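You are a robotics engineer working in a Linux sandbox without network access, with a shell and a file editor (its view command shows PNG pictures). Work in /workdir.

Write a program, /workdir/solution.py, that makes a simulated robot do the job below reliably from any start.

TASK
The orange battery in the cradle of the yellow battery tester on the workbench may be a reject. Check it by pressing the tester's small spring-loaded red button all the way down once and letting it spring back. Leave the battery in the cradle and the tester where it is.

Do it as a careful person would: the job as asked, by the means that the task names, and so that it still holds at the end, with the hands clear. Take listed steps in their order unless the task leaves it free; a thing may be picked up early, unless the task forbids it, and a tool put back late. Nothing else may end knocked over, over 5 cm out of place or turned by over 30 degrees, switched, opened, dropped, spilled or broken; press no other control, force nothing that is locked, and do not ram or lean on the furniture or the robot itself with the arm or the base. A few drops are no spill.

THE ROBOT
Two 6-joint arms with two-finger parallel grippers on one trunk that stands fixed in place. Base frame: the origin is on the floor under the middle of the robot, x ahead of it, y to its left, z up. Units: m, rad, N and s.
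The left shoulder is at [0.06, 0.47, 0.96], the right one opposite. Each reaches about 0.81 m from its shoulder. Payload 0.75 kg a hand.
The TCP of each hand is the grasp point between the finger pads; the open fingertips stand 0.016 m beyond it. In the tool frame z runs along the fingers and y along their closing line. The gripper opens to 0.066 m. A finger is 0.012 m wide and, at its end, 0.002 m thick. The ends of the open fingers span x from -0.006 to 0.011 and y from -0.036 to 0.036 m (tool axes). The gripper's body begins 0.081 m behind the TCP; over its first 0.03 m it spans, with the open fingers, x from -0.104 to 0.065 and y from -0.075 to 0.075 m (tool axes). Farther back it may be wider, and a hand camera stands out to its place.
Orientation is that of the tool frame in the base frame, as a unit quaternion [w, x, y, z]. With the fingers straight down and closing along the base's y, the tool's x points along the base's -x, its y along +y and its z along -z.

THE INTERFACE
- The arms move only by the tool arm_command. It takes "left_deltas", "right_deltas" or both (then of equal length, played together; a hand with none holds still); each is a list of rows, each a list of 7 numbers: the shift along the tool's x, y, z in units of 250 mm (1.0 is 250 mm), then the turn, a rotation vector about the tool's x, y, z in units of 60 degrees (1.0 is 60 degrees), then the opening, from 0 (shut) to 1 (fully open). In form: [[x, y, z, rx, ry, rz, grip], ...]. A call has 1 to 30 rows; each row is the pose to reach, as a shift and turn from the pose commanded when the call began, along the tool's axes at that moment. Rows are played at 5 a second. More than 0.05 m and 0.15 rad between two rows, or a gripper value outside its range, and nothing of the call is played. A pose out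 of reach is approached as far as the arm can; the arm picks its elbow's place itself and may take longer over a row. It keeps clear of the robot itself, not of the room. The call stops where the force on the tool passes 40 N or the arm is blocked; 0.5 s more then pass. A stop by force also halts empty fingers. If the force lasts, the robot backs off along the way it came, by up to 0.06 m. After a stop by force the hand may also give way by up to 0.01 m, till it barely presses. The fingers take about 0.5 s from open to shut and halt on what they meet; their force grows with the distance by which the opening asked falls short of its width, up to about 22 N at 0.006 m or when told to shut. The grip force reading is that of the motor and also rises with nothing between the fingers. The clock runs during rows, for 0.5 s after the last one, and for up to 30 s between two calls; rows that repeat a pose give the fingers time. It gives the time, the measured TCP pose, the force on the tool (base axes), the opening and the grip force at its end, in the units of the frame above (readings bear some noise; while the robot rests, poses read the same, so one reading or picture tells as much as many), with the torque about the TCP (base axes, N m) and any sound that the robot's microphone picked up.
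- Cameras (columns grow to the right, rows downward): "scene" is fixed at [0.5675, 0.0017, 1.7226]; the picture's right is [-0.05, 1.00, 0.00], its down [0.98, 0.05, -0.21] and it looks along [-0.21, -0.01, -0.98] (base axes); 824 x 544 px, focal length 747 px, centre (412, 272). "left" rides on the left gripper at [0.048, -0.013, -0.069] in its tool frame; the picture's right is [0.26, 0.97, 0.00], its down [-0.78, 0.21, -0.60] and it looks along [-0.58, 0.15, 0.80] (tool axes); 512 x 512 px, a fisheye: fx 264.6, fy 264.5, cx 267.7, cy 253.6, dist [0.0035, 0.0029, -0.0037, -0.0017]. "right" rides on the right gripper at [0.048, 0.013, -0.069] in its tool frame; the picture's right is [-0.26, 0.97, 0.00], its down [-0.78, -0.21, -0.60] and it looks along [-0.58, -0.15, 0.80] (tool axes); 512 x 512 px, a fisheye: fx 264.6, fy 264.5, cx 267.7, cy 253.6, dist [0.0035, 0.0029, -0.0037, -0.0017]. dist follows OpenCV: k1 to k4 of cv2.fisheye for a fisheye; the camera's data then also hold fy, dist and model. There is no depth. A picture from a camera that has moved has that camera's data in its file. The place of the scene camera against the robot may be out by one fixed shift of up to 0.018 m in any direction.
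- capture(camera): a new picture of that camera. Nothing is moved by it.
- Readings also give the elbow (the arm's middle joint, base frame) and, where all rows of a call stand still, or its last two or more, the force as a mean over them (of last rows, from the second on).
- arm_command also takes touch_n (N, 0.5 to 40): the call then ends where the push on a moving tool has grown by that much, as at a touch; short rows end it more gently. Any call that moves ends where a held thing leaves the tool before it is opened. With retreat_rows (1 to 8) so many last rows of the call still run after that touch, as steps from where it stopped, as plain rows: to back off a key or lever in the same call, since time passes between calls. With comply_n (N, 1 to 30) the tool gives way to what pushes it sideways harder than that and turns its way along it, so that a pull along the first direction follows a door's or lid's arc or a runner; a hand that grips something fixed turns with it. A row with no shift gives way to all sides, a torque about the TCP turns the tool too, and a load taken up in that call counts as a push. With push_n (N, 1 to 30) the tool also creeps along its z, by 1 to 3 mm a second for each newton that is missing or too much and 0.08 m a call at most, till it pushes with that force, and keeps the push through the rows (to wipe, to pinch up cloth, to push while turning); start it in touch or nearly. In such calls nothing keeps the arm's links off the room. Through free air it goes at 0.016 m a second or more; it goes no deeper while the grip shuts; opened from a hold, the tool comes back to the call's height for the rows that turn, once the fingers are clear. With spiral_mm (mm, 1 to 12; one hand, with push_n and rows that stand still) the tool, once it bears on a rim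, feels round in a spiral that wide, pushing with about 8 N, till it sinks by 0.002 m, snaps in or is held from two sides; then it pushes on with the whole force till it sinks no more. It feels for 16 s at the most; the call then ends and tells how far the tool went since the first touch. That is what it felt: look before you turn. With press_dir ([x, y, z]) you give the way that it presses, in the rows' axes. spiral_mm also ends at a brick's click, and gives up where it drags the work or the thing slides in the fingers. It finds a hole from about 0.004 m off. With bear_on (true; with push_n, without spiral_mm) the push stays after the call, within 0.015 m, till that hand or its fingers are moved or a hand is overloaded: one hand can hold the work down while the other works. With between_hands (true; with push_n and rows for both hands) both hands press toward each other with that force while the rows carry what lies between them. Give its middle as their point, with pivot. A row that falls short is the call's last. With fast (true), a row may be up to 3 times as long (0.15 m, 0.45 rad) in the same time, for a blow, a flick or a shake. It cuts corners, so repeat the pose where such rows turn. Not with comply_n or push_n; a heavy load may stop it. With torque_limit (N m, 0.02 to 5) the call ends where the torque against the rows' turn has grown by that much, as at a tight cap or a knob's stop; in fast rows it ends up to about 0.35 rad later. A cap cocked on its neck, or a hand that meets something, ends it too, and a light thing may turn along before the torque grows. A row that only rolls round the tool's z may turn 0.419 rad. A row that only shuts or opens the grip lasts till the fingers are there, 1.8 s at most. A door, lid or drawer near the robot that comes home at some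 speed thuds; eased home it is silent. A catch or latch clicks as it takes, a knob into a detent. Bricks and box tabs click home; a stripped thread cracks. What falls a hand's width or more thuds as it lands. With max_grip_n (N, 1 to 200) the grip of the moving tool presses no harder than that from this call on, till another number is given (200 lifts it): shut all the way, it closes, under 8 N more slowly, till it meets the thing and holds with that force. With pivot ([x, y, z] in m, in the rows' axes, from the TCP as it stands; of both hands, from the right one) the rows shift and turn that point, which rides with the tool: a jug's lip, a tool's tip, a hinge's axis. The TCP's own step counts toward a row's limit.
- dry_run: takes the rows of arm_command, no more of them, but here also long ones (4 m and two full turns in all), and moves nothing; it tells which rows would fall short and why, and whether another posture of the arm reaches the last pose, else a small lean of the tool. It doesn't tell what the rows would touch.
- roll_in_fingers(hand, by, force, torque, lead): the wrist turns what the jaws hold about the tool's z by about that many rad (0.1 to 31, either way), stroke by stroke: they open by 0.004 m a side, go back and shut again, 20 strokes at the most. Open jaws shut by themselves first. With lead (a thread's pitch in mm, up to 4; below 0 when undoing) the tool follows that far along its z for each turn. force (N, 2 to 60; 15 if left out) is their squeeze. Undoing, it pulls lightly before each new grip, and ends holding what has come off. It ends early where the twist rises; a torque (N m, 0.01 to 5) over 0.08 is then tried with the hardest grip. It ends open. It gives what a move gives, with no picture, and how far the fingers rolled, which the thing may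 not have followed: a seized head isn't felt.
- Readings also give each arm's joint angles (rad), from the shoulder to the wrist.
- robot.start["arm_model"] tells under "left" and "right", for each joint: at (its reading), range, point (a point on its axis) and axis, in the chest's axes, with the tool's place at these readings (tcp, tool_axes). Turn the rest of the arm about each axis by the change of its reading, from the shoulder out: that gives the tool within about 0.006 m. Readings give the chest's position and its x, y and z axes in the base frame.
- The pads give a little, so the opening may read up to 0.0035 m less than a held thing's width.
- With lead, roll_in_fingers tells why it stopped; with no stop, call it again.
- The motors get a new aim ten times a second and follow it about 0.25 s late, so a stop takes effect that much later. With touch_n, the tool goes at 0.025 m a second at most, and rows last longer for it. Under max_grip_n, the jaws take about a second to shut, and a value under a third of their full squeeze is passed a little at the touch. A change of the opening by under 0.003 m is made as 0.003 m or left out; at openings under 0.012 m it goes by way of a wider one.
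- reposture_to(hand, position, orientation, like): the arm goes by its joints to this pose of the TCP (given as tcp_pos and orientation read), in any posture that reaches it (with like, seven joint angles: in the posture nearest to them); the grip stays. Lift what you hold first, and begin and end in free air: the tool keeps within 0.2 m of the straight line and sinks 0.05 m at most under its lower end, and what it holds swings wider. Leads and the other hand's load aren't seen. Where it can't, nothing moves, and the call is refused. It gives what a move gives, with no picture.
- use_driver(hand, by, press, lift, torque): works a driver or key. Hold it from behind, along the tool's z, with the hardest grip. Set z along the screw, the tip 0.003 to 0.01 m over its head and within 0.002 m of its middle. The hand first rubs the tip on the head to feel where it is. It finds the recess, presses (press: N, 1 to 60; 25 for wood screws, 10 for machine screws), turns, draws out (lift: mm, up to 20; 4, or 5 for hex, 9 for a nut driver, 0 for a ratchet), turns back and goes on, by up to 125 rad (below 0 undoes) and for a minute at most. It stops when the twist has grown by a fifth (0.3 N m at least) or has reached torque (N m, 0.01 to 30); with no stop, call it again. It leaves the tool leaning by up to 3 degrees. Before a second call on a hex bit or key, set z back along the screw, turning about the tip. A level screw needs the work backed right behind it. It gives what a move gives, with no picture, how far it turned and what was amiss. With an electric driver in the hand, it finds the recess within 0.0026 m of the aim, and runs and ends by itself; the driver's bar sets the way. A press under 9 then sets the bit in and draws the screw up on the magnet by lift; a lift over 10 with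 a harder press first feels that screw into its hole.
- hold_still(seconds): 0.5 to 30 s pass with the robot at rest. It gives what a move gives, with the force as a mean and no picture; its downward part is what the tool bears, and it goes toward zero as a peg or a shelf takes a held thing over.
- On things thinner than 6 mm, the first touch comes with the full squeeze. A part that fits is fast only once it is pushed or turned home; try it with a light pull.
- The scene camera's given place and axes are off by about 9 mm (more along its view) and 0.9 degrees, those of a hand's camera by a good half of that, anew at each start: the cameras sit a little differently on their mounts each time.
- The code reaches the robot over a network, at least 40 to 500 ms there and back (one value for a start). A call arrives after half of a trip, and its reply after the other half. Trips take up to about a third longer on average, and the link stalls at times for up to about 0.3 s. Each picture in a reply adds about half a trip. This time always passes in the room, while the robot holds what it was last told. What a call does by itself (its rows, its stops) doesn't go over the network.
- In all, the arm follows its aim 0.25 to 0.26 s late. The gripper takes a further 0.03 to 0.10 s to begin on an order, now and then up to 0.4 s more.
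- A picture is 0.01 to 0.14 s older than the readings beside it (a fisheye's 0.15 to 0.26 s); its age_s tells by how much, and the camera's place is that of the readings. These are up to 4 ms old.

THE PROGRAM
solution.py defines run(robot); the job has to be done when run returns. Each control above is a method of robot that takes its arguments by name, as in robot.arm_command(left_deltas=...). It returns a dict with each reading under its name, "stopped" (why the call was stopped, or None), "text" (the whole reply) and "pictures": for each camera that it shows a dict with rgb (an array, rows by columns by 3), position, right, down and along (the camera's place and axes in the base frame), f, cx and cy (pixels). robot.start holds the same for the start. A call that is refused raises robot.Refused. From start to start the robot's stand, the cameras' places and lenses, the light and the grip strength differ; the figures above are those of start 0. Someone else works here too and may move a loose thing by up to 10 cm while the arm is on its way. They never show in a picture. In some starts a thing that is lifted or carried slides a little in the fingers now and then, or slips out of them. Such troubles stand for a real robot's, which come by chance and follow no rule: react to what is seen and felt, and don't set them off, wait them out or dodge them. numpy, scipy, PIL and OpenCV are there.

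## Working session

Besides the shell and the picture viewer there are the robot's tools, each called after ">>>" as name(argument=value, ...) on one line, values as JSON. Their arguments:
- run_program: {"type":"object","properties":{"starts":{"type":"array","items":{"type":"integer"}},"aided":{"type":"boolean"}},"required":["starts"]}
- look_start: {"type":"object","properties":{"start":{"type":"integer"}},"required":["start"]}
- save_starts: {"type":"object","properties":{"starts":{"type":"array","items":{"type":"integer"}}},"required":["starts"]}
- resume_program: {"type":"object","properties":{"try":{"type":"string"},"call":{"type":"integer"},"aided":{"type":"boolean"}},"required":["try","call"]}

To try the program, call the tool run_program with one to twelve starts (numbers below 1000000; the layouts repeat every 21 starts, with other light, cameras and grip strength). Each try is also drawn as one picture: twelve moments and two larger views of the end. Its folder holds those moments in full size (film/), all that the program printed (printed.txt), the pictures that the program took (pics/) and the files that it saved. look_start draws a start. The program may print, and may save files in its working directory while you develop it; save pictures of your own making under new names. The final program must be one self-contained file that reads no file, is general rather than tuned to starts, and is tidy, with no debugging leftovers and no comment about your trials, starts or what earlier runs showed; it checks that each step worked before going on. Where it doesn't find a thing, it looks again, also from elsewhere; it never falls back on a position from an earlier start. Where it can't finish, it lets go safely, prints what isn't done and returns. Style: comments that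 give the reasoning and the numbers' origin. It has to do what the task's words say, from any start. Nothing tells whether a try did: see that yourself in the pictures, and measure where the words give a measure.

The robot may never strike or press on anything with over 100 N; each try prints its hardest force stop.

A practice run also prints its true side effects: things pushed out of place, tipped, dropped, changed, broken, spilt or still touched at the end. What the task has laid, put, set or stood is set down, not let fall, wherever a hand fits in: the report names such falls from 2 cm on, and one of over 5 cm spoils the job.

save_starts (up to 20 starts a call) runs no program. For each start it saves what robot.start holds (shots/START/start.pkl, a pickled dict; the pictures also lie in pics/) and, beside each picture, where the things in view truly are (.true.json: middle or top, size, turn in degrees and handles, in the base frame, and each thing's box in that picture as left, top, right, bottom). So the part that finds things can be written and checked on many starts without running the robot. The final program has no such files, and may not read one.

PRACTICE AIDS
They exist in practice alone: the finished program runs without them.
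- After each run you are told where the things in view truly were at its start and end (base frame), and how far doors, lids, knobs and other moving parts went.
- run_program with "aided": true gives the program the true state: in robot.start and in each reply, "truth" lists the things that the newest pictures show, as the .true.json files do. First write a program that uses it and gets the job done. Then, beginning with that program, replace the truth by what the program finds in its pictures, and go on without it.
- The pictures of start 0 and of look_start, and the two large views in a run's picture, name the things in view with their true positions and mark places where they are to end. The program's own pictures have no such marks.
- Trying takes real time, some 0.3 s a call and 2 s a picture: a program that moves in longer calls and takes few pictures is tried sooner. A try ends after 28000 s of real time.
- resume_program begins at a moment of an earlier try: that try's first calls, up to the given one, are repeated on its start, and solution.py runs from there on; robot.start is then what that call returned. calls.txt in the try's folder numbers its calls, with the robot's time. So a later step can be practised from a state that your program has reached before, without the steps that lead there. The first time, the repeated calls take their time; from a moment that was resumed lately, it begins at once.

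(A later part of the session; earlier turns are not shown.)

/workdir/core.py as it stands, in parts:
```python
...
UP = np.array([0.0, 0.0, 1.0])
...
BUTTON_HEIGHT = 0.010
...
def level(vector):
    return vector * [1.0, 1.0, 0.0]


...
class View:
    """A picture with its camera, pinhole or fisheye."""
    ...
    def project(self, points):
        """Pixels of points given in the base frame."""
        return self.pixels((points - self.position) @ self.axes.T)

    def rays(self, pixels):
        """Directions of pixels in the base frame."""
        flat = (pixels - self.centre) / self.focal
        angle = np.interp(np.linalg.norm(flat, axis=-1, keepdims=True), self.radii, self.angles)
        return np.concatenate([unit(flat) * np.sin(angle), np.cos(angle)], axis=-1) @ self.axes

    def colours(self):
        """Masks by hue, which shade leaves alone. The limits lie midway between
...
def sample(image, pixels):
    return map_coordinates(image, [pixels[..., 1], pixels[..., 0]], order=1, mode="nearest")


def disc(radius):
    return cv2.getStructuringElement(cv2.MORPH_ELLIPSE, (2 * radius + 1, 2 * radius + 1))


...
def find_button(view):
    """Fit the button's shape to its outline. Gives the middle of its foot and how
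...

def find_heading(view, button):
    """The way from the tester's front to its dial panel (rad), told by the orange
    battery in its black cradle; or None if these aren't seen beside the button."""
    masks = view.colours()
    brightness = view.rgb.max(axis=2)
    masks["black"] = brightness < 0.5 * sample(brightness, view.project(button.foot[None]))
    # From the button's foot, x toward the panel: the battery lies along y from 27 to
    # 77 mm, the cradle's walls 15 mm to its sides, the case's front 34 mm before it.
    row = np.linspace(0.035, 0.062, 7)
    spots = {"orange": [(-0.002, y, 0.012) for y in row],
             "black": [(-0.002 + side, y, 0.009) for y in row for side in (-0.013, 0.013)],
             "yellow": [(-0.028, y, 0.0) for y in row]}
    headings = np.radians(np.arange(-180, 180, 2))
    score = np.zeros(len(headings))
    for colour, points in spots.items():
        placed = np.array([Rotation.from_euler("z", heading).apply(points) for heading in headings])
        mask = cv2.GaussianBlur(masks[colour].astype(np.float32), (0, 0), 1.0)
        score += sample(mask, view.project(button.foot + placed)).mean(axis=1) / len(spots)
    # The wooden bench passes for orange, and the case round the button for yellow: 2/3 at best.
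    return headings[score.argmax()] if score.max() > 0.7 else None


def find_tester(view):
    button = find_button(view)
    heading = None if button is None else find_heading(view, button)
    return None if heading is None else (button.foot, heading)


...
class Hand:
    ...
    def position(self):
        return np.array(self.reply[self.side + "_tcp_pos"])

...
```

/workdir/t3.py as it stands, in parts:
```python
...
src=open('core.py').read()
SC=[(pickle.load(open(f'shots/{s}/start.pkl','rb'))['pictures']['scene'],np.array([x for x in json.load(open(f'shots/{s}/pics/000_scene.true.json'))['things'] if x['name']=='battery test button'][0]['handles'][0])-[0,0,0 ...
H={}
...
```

View /workdir/m0.png

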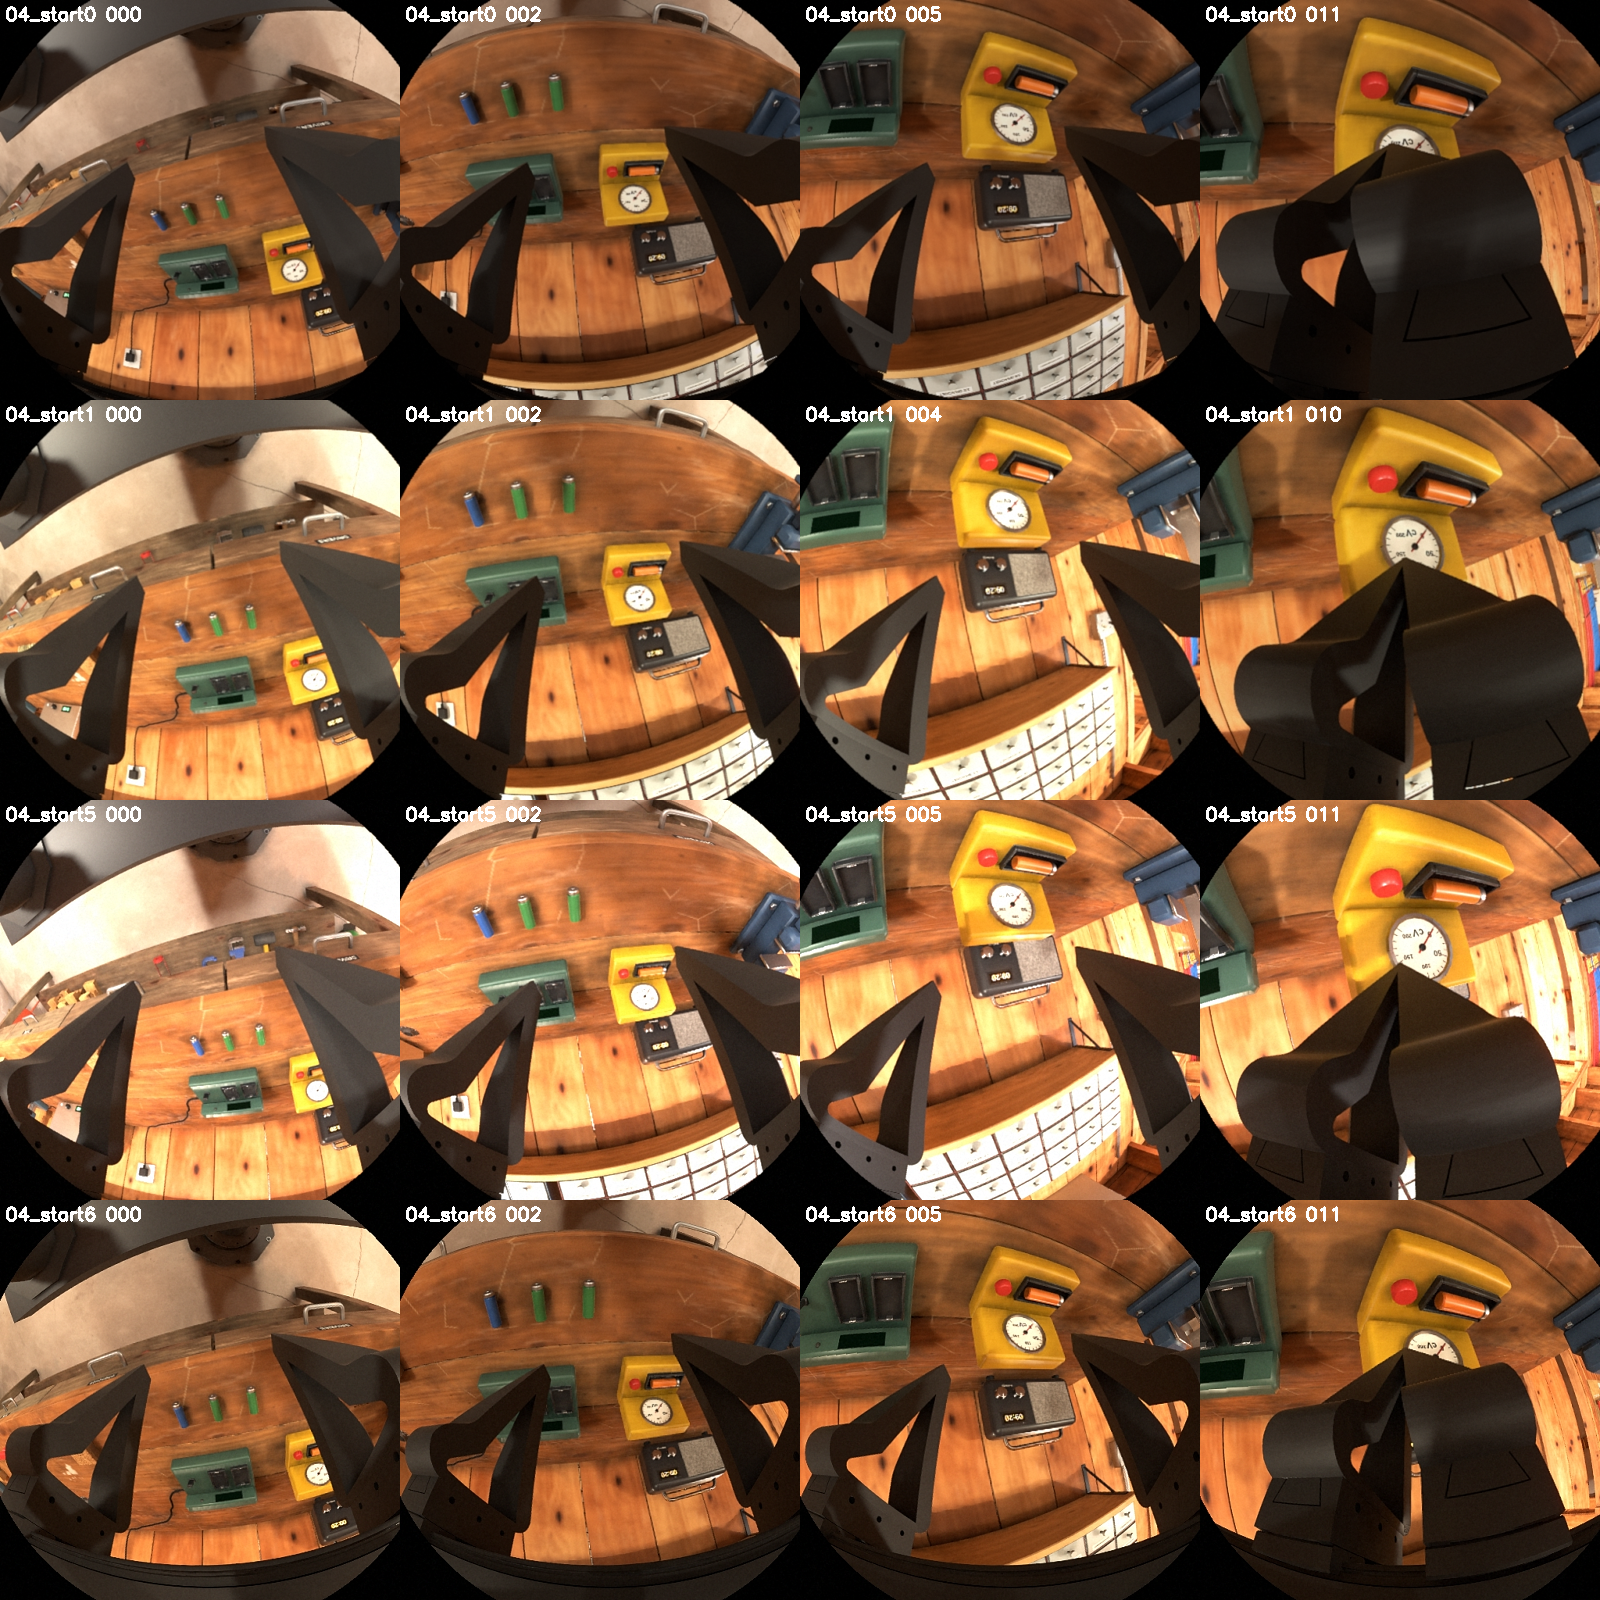

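```bash
cd /workdir && cat > t5.py <<'EOF'
import pickle,json,time
from core import *
import core
np.set_printoptions(precision=2,suppress=True,linewidth=200)
def find_battery(view, foot, hi=30, verbose=False):
    smooth = cv2.GaussianBlur(view.rgb, (0, 0), 1.0) / 255
    hue, saturation, value = cv2.split(cv2.cvtColor(smooth, cv2.COLOR_RGB2HSV))
    hue = (hue + 180) % 360 - 180
    coloured = (saturation > 0.4) & (value > 0.08)
    orange = coloured & (hue>=11)&(hue<hi) & (value > 0.5*sample(value, view.project(foot[None]))[0])
    orange = cv2.morphologyEx(orange.astype(np.uint8), cv2.MORPH_OPEN, disc(1))
    count, labels, stats, centres = cv2.connectedComponentsWithStats(orange)
    out=[]
    for (ray, area) in zip(view.rays(centres[1:]), stats[1:, cv2.CC_STAT_AREA]):
        if ray[2]>-0.1: continue
        distance=(foot[2]+0.012-view.position[2])/ray[2]
        place=view.position+ray*distance
        off=level(place-foot); size=area*(distance/view.focal[0])**2
        if 0.035<np.linalg.norm(off)<0.07 and size>50e-6: out.append((round(np.linalg.norm(off)*1e3),round(np.degrees(np.arctan2(off[1],off[0]))-92),round(size*1e6)))
    return out
if __name__=='__main__':
  for s in (0,1,5,6,7,8,9,10,11,14):
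    L=pickle.load(open(f'runs/004_start{s}/log.pkl','rb'))
    row=[]
    for t,_,_,r in L:
        if t in('mid','look','app0.05','scene','up') and r.get('pictures'):
            v=View(list(r['pictures'].values())[0]);b=find_button(v)
            if b is None: row.append(f'{t}:None');continue
            row.append(f'{t}:{find_battery(v,b.foot)}')
    print(s,*row)
  for s in range(40):
    d=pickle.load(open(f'shots/{s}/start.pkl','rb'));row=[]
    for c in ('scene','right','left'):
        v=View(d['pictures'][c]);b=find_button(v)
        row.append(None if b is None else find_battery(v,b.foot))
    print(s,*row)
EOF
python3 t5.py
```

```text
0 mid:[(48, 7, 671)] look:[(55, -241, 5732), (56, -154, 758), (46, 4, 575), (65, -124, 126)] scene:[(52, 38, 99914), (50, 0, 735)] app0.05:[(62, -225, 1093), (45, 4, 521), (45, -157, 425)] up:[(44, 75, 4125)]
1 mid:[(45, 12, 505)] look:[(43, 6, 485)] scene:[(50, 1, 734)] app0.05:[(45, 6, 448)] up:[(57, -243, 1972)]
5 mid:[(43, 23, 233)] look:[(38, 16, 243)] scene:[(52, 1, 779)] app0.05:[] up:[]
6 mid:[(46, 8, 641)] look:[(63, -272, 17633)] scene:[(61, 52, 220153), (49, 3, 710)] app0.05:[(45, 4, 14898)] up:[(38, -258, 5869)]
7 mid:[(51, 8, 691)] look:[] scene:[(51, 2, 744)] app0.05:[(70, -67, 40972)] up:[]
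8 mid:[(47, 7, 561)] look:[(45, 1, 620)] scene:[(66, 83, 165876), (50, 1, 761)] app0.05:[(44, 2, 467)] up:[(67, -252, 1840)]
9 mid:[(47, 7, 612)] look:[(55, -238, 5833), (60, -152, 795), (45, 6, 527)] scene:[(36, -29, 236341), (50, 0, 742)] app0.05:[(63, -216, 1009), (42, 6, 444), (52, -155, 550)] up:[(54, -222, 788), (48, 65, 1325), (63, -269, 102)]
10 mid:[(46, 9, 603)] look:[(66, -205, 2257), (45, -190, 137), (46, 6, 549)] scene:[(49, 0, 755)] app0.05:[(50, -207, 929), (37, -205, 143), (45, 6, 484)] up:[(63, -255, 1208)]
11 mid:[] look:[(64, 76, 61), (51, -195, 61), (58, -163, 718), (46, 2, 617)] scene:[(48, 3, 711)] app0.05:[(53, -204, 884), (46, 3, 486)] up:[]
14 mid:[(47, 12, 613)] look:[(53, -190, 74), (44, 9, 483), (60, -156, 744)] scene:[(52, 0, 765)] app0.05:[] up:[]
0 [(50, 0, 741)] [(47, 9, 668)] []
1 [(50, 1, 738)] [(41, 26, 207)] None
2 [(49, 1, 738)] [] None
3 [(50, 2, 686)] [] None
4 [(50, 2, 706)] None [(50, 8, 697)]
5 [(53, -2, 463)] None [(54, 18, 526)]
6 [(44, -229, 263584), (50, 2, 584)] [] None
7 [(50, 2, 756)] [] None
8 [(66, -267, 185246), (50, 1, 799)] None None
9 [(50, 1, 762)] [(45, 11, 613)] None
10 [(50, 0, 785)] None [(50, 10, 641)]
11 [(49, 3, 741)] None None
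12 [(60, 72, 183252), (51, -2, 483)] [] None
13 [(49, 0, 736)] [] [(53, 10, 687)]
14 [(51, 0, 800)] [(47, 18, 674)] [(52, 12, 745)]
15 [(52, 0, 808)] None [(51, 8, 701)]
16 [(51, 3, 715)] [(47, 7, 641)] [(52, 12, 649)]
17 [(51, 0, 777)] [(47, 13, 628)] None
18 [(52, 0, 793)] [] None
19 [(50, 1, 728)] [(46, 8, 592)] [(51, 10, 689)]
20 [(50, 1, 749)] [] None
21 [(50, 0, 743)] None None
22 [(50, 0, 765)] [(42, 15, 480)] [(51, 4, 717)]
23 [(50, 0, 754)] [(46, 6, 542)] [(52, 12, 645)]
24 [(49, 0, 743)] [] []
25 [(50, 1, 759)] None None
26 [(50, 1, 734)] None None
27 [(50, -3, 450)] [] None
28 [(50, 1, 766)] [] None
29 [(50, 1, 731)] [] [(52, 7, 749)]
30 [(51, 0, 546)] [(46, 11, 580)] None
31 [(51, 0, 763)] None [(50, 9, 652)]
32 [(50, 1, 736)] None None
33 [(51, 1, 742)] [] None
34 [(49, 0, 683)] None None
35 [(49, 2, 670)] [(54, -169, 256)] [(54, 11, 697)]
36 [(51, 0, 840)] [(35, 5, 303)] [(51, 9, 728)]
37 [(51, 2, 756)] [(41, 9, 411), (49, -188, 610)] None
38 [(50, 2, 729)] [] None
39 [(49, 1, 709), (37, -161, 50)] None [(52, -137, 5935)]
```

```bash
cd /workdir && python3 - <<'EOF'
import json,pickle
from core import *
for x in json.load(open('shots/0/pics/000_scene.true.json'))['things']:
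    if 'test' in x['name'] or 'battery' in x['name'] or 'radio' in x['name']: print(x)
# rectified views of the deck plane (5 px/mm), x up->down, y left->right
ims=[]
def rect(v,foot,z):
    x,y=np.meshgrid(np.arange(-0.06,0.09,0.0004),np.arange(-0.06,0.12,0.0004),indexing='ij')
    P=foot+np.stack([x,y,np.full_like(x,z)],-1)
    px=v.project(P).astype(np.float32)
    im=cv2.remap(v.rgb,px[...,0],px[...,1],cv2.INTER_LINEAR).astype(np.uint8)[...,::-1].copy()
    for a in range(0,375,25): cv2.line(im,(0,a),(450,a),(255,255,255) if a==150 else (120,120,120),1)
    for a in range(0,450,25): cv2.line(im,(a,0),(a,375),(255,255,255) if a==150 else (120,120,120),1)
    return im
rows=[]
for s in (0,5,9):
    L={t:r for t,_,_,r in pickle.load(open(f'runs/004_start{s}/log.pkl','rb')) if r.get('pictures')}
    vs=[View(L['start']['pictures']['scene']),View(L['mid']['pictures']['right']),View(L['look']['pictures']['right'])]
    rows.append(np.hstack([rect(v,find_button(v).foot,0.0) for v in vs]))
cv2.imwrite('m1.png',np.vstack(rows))
EOF
```

```text
{'name': 'battery test button', 'centre': [0.589, -0.077, 0.933], 'handles': [[0.589, -0.077, 0.938]], 'moves': 'slides', 'axis': [0.0, 0.0, -1.0], 'now': -0.0, 'shut_open': [0.0, 0.005], 'box': [315, 425, 333, 443]}
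{'name': 'rechargeable battery', 'centre': [0.455, -0.15, 0.907], 'size': [0.05, 0.014, 0.014], 'yaw': -180.0, 'tilt': 0, 'foot_top_z': [0.9, 0.914], 'box': [261, 282, 277, 329]}
{'name': 'rechargeable battery', 'centre': [0.455, -0.21, 0.907], 'size': [0.05, 0.014, 0.014], 'yaw': -180.0, 'tilt': 0, 'foot_top_z': [0.9, 0.914], 'box': [206, 279, 223, 326]}
{'name': 'rechargeable battery', 'centre': [0.455, -0.27, 0.907], 'size': [0.05, 0.014, 0.014], 'yaw': -180.0, 'tilt': 0, 'foot_top_z': [0.9, 0.914], 'box': [151, 277, 169, 323]}
{'name': 'rechargeable battery', 'centre': [0.587, -0.025, 0.936], 'size': [0.05, 0.014, 0.014], 'yaw': 90.0, 'tilt': 0, 'foot_top_z': [0.929, 0.943], 'box': [349, 426, 399, 442]}
{'name': 'battery tester', 'centre': [0.605, -0.04, 0.95], 'size': [0.11, 0.1, 0.1], 'yaw': -90.0, 'tilt': 0, 'foot_top_z': [0.9, 1.0], 'box': [293, 400, 415, 512]}
{'name': 'battery charger', 'centre': [0.63, -0.25, 0.932], 'size': [0.16, 0.13, 0.065], 'yaw': -90.0, 'tilt': 0, 'foot_top_z': [0.9, 0.965], 'box': [53, 398, 242, 541]}
```

View /workdir/m1.png

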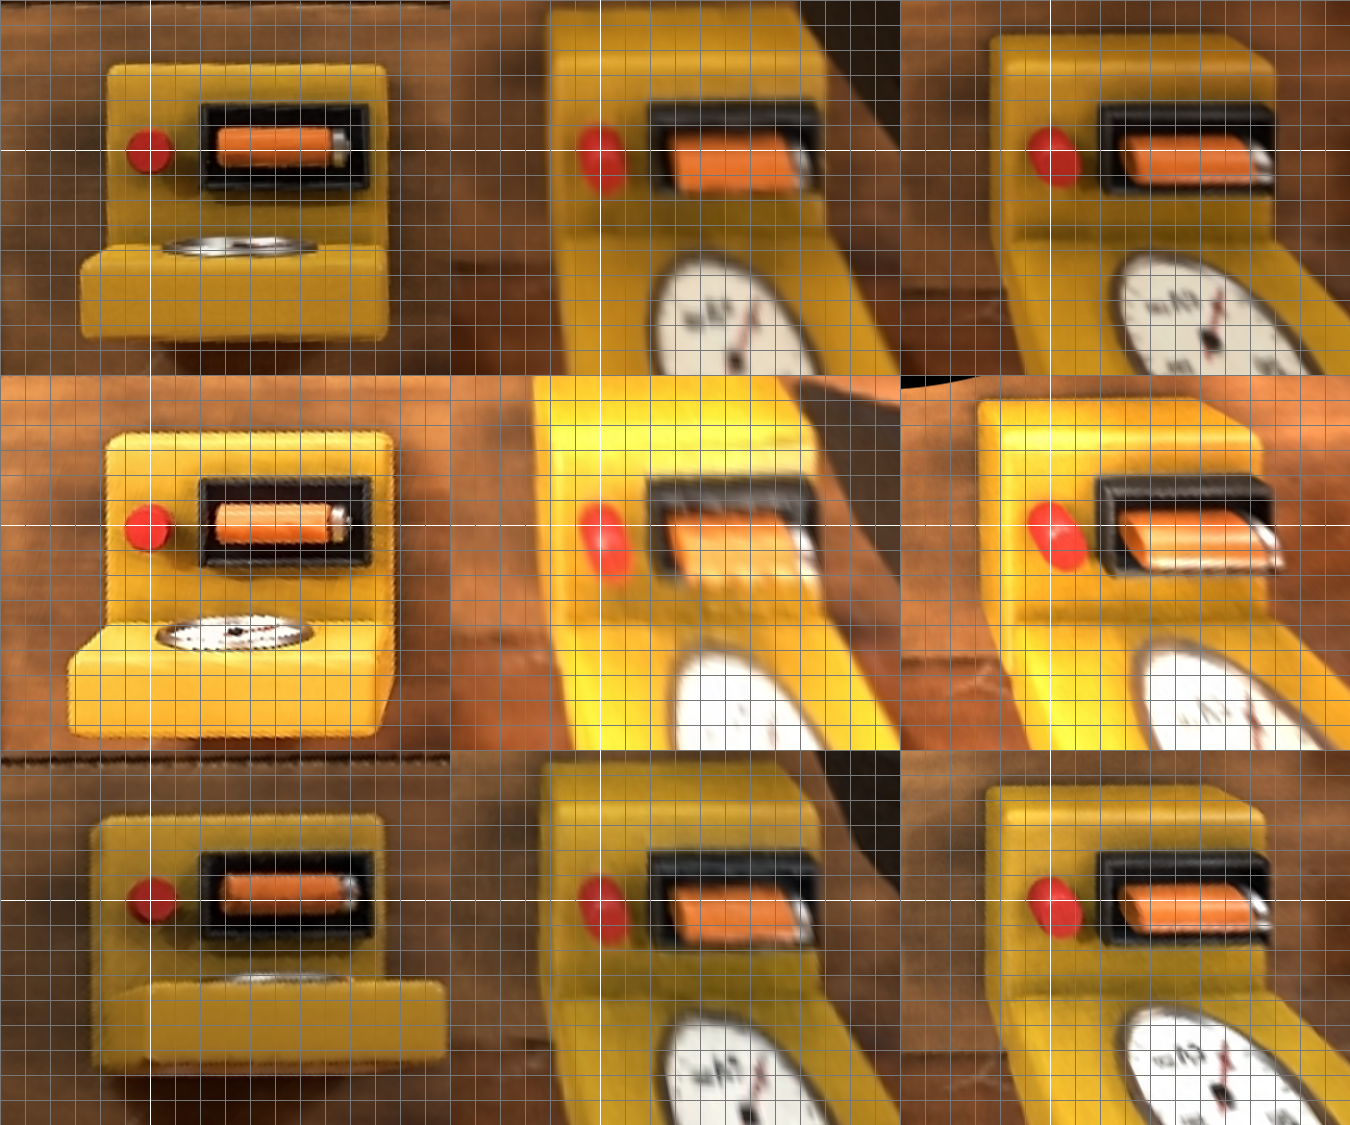

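```bash
cd /workdir && python3 - <<'EOF'
s=open('core.py').read()
a=s.index("def find_heading"); b=s.index("def find_tester")
s=s[:a]+'''def find_heading(view, foot):
    """The way from the tester's front to its dial panel (rad), told by the orange
    battery in its black cradle; or None if these aren't seen beside the button."""
    masks = view.colours()
    brightness = view.rgb.max(axis=2)
    masks["black"] = brightness < 0.5 * sample(brightness, view.project(foot[None]))
    # Three stripes run along the battery, from 35 to 65 mm left of the button: the
    # case's front edge, the cradle's front wall and the battery itself. Each is
    # given by its distance toward the panel and its height over the button's foot.
    stripes = {"yellow": (-0.027, 0.0), "black": (-0.014, 0.003), "orange": (-0.002, 0.009)}
    headings = np.radians(np.arange(-180, 180, 2))
    turns = Rotation.from_rotvec(headings[:, None] * UP).as_matrix()
    score = np.ones(len(headings))
    for colour, (ahead, height) in stripes.items():
        stripe = np.array([(ahead, left, height) for left in np.linspace(0.035, 0.065, 7)])
        pixels = view.project(foot + stripe @ turns.transpose(0, 2, 1))
        score *= sample(masks[colour].astype(np.float32), pixels).mean(axis=1)
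    if score.max() < 0.6:
        return None
    return np.angle(np.sum(score ** 4 * np.exp(1j * headings)))


'''+s[b:]
s=s.replace("find_heading(view, button)","find_heading(view, button.foot)")
open('core.py','w').write(s)
EOF
cat > t4.py <<'EOF'
import pickle,json,time
import numpy as np
src=open('core.py').read().replace("""    if score.max() < 0.6:
        return None
    return np.angle(np.sum(score ** 4 * np.exp(1j * headings)))""","    return round(np.degrees(np.angle(np.sum(score ** 4 * np.exp(1j * headings))))), round(float(score.max()),2)")
exec(src)
for s in (0,1,5,6,7,8,9,10,11,14):
    L=pickle.load(open(f'runs/004_start{s}/log.pkl','rb'))
    row=[]
    for t,_,_,r in L:
        if t in('mid','look','shut','app0.05','scene','up') and r.get('pictures'):
            v=View(list(r['pictures'].values())[0]);b=find_button(v)
            if b is None: row.append(f'{t}:None');continue
            row.append(f'{t}:{find_heading(v,b.foot)}')
    print(s,*row)
for s in range(40):
    d=pickle.load(open(f'shots/{s}/start.pkl','rb'));row=[]
    B=np.array([x for x in json.load(open(f'shots/{s}/pics/000_scene.true.json'))['things'] if x['name']=='battery test button'][0]['handles'][0])-0.01*UP
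    for c in ('scene','right','left'):
        v=View(d['pictures'][c]);b=find_button(v)
        row.append(None if b is None else (find_heading(v,b.foot),((b.foot-B)*1e3).round().astype(int).tolist()))
    print(s,*row)
EOF
python3 t4.py
```

```text
0 mid:(1, 1.0) look:(1, 1.0) scene:(0, 1.0) shut:(0, 1.0) app0.05:(0, 1.0) up:(-64, 1.0)
1 mid:(4, 1.0) look:(2, 1.0) scene:(0, 1.0) shut:(1, 1.0) app0.05:(7, 1.0) up:(-21, 1.0)
5 mid:(9, 0.57) look:(2, 0.86) scene:(1, 1.0) shut:(2, 0.87) app0.05:(1, 1.0) up:(-64, 0.79)
6 mid:(3, 1.0) look:(3, 1.0) scene:(0, 1.0) shut:(3, 1.0) app0.05:(3, 1.0) up:(-49, 1.0)
7 mid:(7, 1.0) look:(6, 1.0) scene:(1, 1.0) shut:(6, 1.0) app0.05:(5, 1.0) up:(-106, 0.86)
8 mid:(0, 1.0) look:(-2, 1.0) scene:(0, 1.0) shut:(-2, 1.0) app0.05:(-3, 1.0) up:(-78, 1.0)
9 mid:(32, 1.0) look:(163, 1.0) scene:(-3, 1.0) shut:(165, 1.0) app0.05:(128, 1.0) up:(-45, 1.0)
10 mid:(9, 1.0) look:(3, 1.0) scene:(18, 1.0) shut:(3, 1.0) app0.05:(3, 1.0) up:(-73, 1.0)
11 mid:(1, 1.0) look:(-1, 1.0) scene:(1, 1.0) shut:(0, 1.0) app0.05:(-1, 1.0) up:(-2, 0.64)
14 mid:(5, 1.0) look:(6, 1.0) scene:(0, 1.0) shut:(5, 1.0) app0.05:(4, 1.0) up:(-122, 0.11)
0 ((0, 1.0), [-18, -15, -19]) ((1, 1.0), [-37, 6, -18]) ((-123, 0.28), [-140, -239, -373])
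1 ((0, 1.0), [0, 14, -20]) ((11, 0.56), [-26, -7, 12]) None
2 ((-2, 1.0), [14, -16, -5]) ((-141, 0.05), [-229, -281, -307]) None
3 ((0, 1.0), [-10, -14, -14]) ((12, 0.48), [2, -19, 1]) None
4 ((-3, 1.0), [-6, 2, -15]) None ((-4, 1.0), [10, 37, -3])
5 ((-1, 1.0), [18, -21, -54]) None ((9, 1.0), [-20, -4, -3])
6 ((0, 1.0), [20, 15, 20]) ((8, 0.81), [-7, -7, 5]) None
7 ((1, 1.0), [24, 5, -3]) ((-138, 0.16), [6, -5, 28]) None
8 ((0, 1.0), [-2, -19, 2]) None None
9 ((-4, 1.0), [9, 22, -32]) ((4, 0.97), [-13, -8, 20]) None
10 ((-1, 1.0), [1, 7, -22]) None ((2, 1.0), [10, 17, -5])
11 ((2, 1.0), [18, -3, 20]) None None
12 ((0, 1.0), [-4, 6, -10]) ((19, 0.48), [-18, -12, -2]) None
13 ((-1, 1.0), [13, 22, -1]) ((123, 0.13), [-2, 5, -14]) ((4, 1.0), [14, -2, 5])
14 ((0, 1.0), [-4, -8, -10]) ((9, 1.0), [6, -9, 31]) ((7, 1.0), [21, 13, 15])
15 ((0, 1.0), [-5, 8, -11]) None ((3, 1.0), [6, -10, 2])
16 ((1, 1.0), [-2, -28, -33]) ((-1, 1.0), [-21, 9, -14]) ((4, 1.0), [3, -11, 23])
17 ((0, 1.0), [-13, -13, -30]) ((6, 1.0), [7, -30, -1]) None
18 ((0, 1.0), [4, -10, -18]) ((42, 0.61), [-3, -3, 4]) None
19 ((-4, 1.0), [-20, -20, 0]) ((40, 1.0), [-8, -20, 13]) ((-5, 1.0), [-8, 6, -1])
20 ((0, 1.0), [6, -3, -19]) ((0, 0.0), [-237, -289, -311]) None
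21 ((0, 1.0), [-14, -9, -24]) None None
22 ((0, 1.0), [0, -7, -16]) ((7, 0.61), [-11, -4, -1]) ((-3, 1.0), [12, -8, 0])
23 ((-140, 1.0), [-4, 6, -15]) ((31, 1.0), [-27, 3, 2]) ((-7, 1.0), [-20, -13, 8])
24 ((0, 1.0), [1, 2, 12]) ((-148, 0.13), [0, -18, 5]) ((-99, 0.14), [-149, -230, -400])
25 ((1, 1.0), [5, 14, -6]) None None
26 ((-1, 1.0), [5, -3, -23]) None None
27 ((-14, 1.0), [-4, -6, -23]) ((147, 0.7), [0, -10, 16]) None
28 ((-130, 1.0), [7, 0, -23]) ((164, 0.78), [21, -10, 15]) None
29 ((0, 1.0), [-5, 1, -9]) ((73, 0.44), [9, -21, -22]) ((2, 1.0), [-21, -40, 18])
30 ((1, 1.0), [6, -5, -24]) ((5, 0.98), [-1, -8, 8]) None
31 ((0, 1.0), [7, 1, -8]) None ((2, 1.0), [15, 16, 1])
32 ((0, 1.0), [3, -4, -5]) None None
33 ((1, 1.0), [3, -18, -25]) ((148, 0.99), [-8, -20, -15]) None
34 ((-1, 1.0), [-12, -8, 16]) None None
35 ((-3, 1.0), [11, 2, 13]) ((54, 0.48), [22, -12, 1]) ((-1, 1.0), [43, 3, 3])
36 ((0, 1.0), [17, 1, -41]) ((-34, 0.16), [-6, 6, 11]) ((3, 1.0), [9, -5, 7])
37 ((-1, 1.0), [8, 1, -4]) ((-9, 0.48), [-7, -1, -22]) None
38 ((1, 1.0), [5, -26, -16]) ((83, 0.05), [162, 10, -125]) None
39 ((-84, 1.0), [-3, 28, 1]) None ((0, 0.0), [-172, -244, -314])
```

```bash
cd /workdir && python3 - <<'EOF'
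s=open('core.py').read()
a=s.index("def find_heading"); b=s.index("def find_tester")
s=s[:a]+'''def find_heading(view, foot):
    """The way from the tester's front to its dial panel (rad), told by the orange
    battery in its black cradle; or None if these aren't seen beside the button."""
    masks = view.colours()
    # Measured against the button, the battery is as bright and the cradle is
    # grey. Neither holds for the wooden bench or for yellow in the shade.
    at_button = view.project(foot[None] + BUTTON_HEIGHT / 2 * UP)
    brightness, chroma = view.rgb.max(axis=2), np.ptp(view.rgb, axis=2)
    masks["orange"] &= brightness > 0.75 * sample(brightness, at_button)
    masks["grey"] = chroma < 0.2 * sample(chroma, at_button)
    # Stripes run along the battery, from 35 to 65 mm left of the button: the case's
    # front edge, the cradle's front wall, the battery and the case behind it. Each
    # is given by its distance toward the panel and its height over the button's foot.
    stripes = [("yellow", -0.027, 0.0), ("grey", -0.014, 0.003), ("orange", -0.002, 0.009)]
    headings = np.radians(np.arange(-180, 180, 2))
    turns = Rotation.from_rotvec(headings[:, None] * UP).as_matrix()
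    score = np.ones(len(headings))
    for colour, ahead, height in stripes:
        stripe = np.array([(ahead, left, height) for left in np.linspace(0.035, 0.065, 7)])
        pixels = view.project(foot + stripe @ turns.transpose(0, 2, 1))
        score *= sample(masks[colour].astype(np.float32), pixels).mean(axis=1)
    if score.max() < 0.6:
        return None
    return np.angle(np.sum(score ** 4 * np.exp(1j * headings)))


'''+s[b:]
open('core.py','w').write(s)
EOF
python3 t4.py
```

```text
0 mid:(3, 1.0) look:(1, 1.0) scene:(1, 1.0) shut:(0, 1.0) app0.05:(0, 1.0) up:(165, 0.02)
1 mid:(4, 1.0) look:(2, 1.0) scene:(0, 1.0) shut:(1, 1.0) app0.05:(2, 1.0) up:(8, 0.27)
5 mid:(8, 0.21) look:(1, 0.86) scene:(0, 1.0) shut:(2, 0.86) app0.05:(-3, 0.12) up:(8, 0.77)
6 mid:(3, 1.0) look:(2, 1.0) scene:(0, 1.0) shut:(2, 1.0) app0.05:(2, 1.0) up:(1, 1.0)
7 mid:(7, 1.0) look:(6, 1.0) scene:(1, 1.0) shut:(5, 1.0) app0.05:(6, 1.0) up:(8, 0.1)
8 mid:(0, 1.0) look:(-2, 1.0) scene:(0, 1.0) shut:(-2, 1.0) app0.05:(-2, 1.0) up:(-75, 0.48)
9 mid:(2, 1.0) look:(2, 1.0) scene:(0, 1.0) shut:(2, 1.0) app0.05:(1, 1.0) up:(1, 1.0)
10 mid:(4, 1.0) look:(2, 1.0) scene:(0, 1.0) shut:(2, 1.0) app0.05:(2, 1.0) up:(10, 0.13)
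11 mid:(1, 1.0) look:(-1, 1.0) scene:(2, 1.0) shut:(0, 1.0) app0.05:(-1, 1.0) up:(10, 0.04)
14 mid:(5, 1.0) look:(5, 1.0) scene:(0, 1.0) shut:(4, 1.0) app0.05:(5, 1.0) up:(60, 0.07)
0 ((0, 1.0), [-18, -15, -19]) ((2, 1.0), [-37, 6, -18]) ((0, 0.0), [-140, -239, -373])
1 ((0, 1.0), [0, 14, -20]) ((10, 0.21), [-26, -7, 12]) None
2 ((-1, 1.0), [14, -16, -5]) ((0, 0.0), [-229, -281, -307]) None
3 ((1, 1.0), [-10, -14, -14]) ((6, 0.14), [2, -19, 1]) None
4 ((1, 1.0), [-6, 2, -15]) None ((3, 1.0), [10, 37, -3])
5 ((0, 1.0), [18, -21, -54]) None ((9, 0.99), [-20, -4, -3])
6 ((1, 1.0), [20, 15, 20]) ((2, 0.24), [-7, -7, 5]) None
7 ((1, 1.0), [24, 5, -3]) ((0, 0.0), [6, -5, 28]) None
8 ((0, 1.0), [-2, -19, 2]) None None
9 ((0, 1.0), [9, 22, -32]) ((4, 0.97), [-13, -8, 20]) None
10 ((0, 1.0), [1, 7, -22]) None ((3, 1.0), [10, 17, -5])
11 ((1, 1.0), [18, -3, 20]) None None
12 ((0, 1.0), [-4, 6, -10]) ((1, 0.08), [-18, -12, -2]) None
13 ((-1, 1.0), [13, 22, -1]) ((0, 0.0), [-2, 5, -14]) ((5, 1.0), [14, -2, 5])
14 ((0, 1.0), [-4, -8, -10]) ((10, 0.87), [6, -9, 31]) ((6, 0.98), [21, 13, 15])
15 ((1, 1.0), [-5, 8, -11]) None ((3, 1.0), [6, -10, 2])
16 ((1, 1.0), [-2, -28, -33]) ((0, 1.0), [-21, 9, -14]) ((6, 0.99), [3, -11, 23])
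17 ((0, 1.0), [-13, -13, -30]) ((7, 1.0), [7, -30, -1]) None
18 ((0, 1.0), [4, -10, -18]) ((0, 0.0), [-3, -3, 4]) None
19 ((0, 1.0), [-20, -20, 0]) ((0, 1.0), [-8, -20, 13]) ((5, 1.0), [-8, 6, -1])
20 ((0, 1.0), [6, -3, -19]) ((0, 0.0), [-237, -289, -311]) None
21 ((-1, 1.0), [-14, -9, -24]) None None
22 ((0, 1.0), [0, -7, -16]) ((7, 0.51), [-11, -4, -1]) ((-1, 1.0), [12, -8, 0])
23 ((0, 1.0), [-4, 6, -15]) ((-3, 1.0), [-27, 3, 2]) ((6, 1.0), [-20, -13, 8])
24 ((0, 1.0), [1, 2, 12]) ((14, 0.02), [0, -18, 5]) ((0, 0.0), [-149, -230, -400])
25 ((0, 1.0), [5, 14, -6]) None None
26 ((0, 1.0), [5, -3, -23]) None None
27 ((-1, 1.0), [-4, -6, -23]) ((0, 0.0), [0, -10, 16]) None
28 ((1, 1.0), [7, 0, -23]) ((0, 0.0), [21, -10, 15]) None
29 ((0, 1.0), [-5, 1, -9]) ((0, 0.0), [9, -21, -22]) ((3, 1.0), [-21, -40, 18])
30 ((1, 1.0), [6, -5, -24]) ((5, 0.94), [-1, -8, 8]) None
31 ((0, 1.0), [7, 1, -8]) None ((3, 1.0), [15, 16, 1])
32 ((1, 1.0), [3, -4, -5]) None None
33 ((1, 1.0), [3, -18, -25]) ((2, 0.04), [-8, -20, -15]) None
34 ((0, 1.0), [-12, -8, 16]) None None
35 ((0, 1.0), [11, 2, 13]) ((-14, 0.0), [22, -12, 1]) ((6, 1.0), [43, 3, 3])
36 ((0, 1.0), [17, 1, -41]) ((-1, 0.1), [-6, 6, 11]) ((4, 1.0), [9, -5, 7])
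37 ((2, 1.0), [8, 1, -4]) ((3, 0.4), [-7, -1, -22]) None
38 ((1, 1.0), [5, -26, -16]) ((0, 0.0), [162, 10, -125]) None
39 ((0, 1.0), [-3, 28, 1]) None ((0, 0.0), [-172, -244, -314])
```

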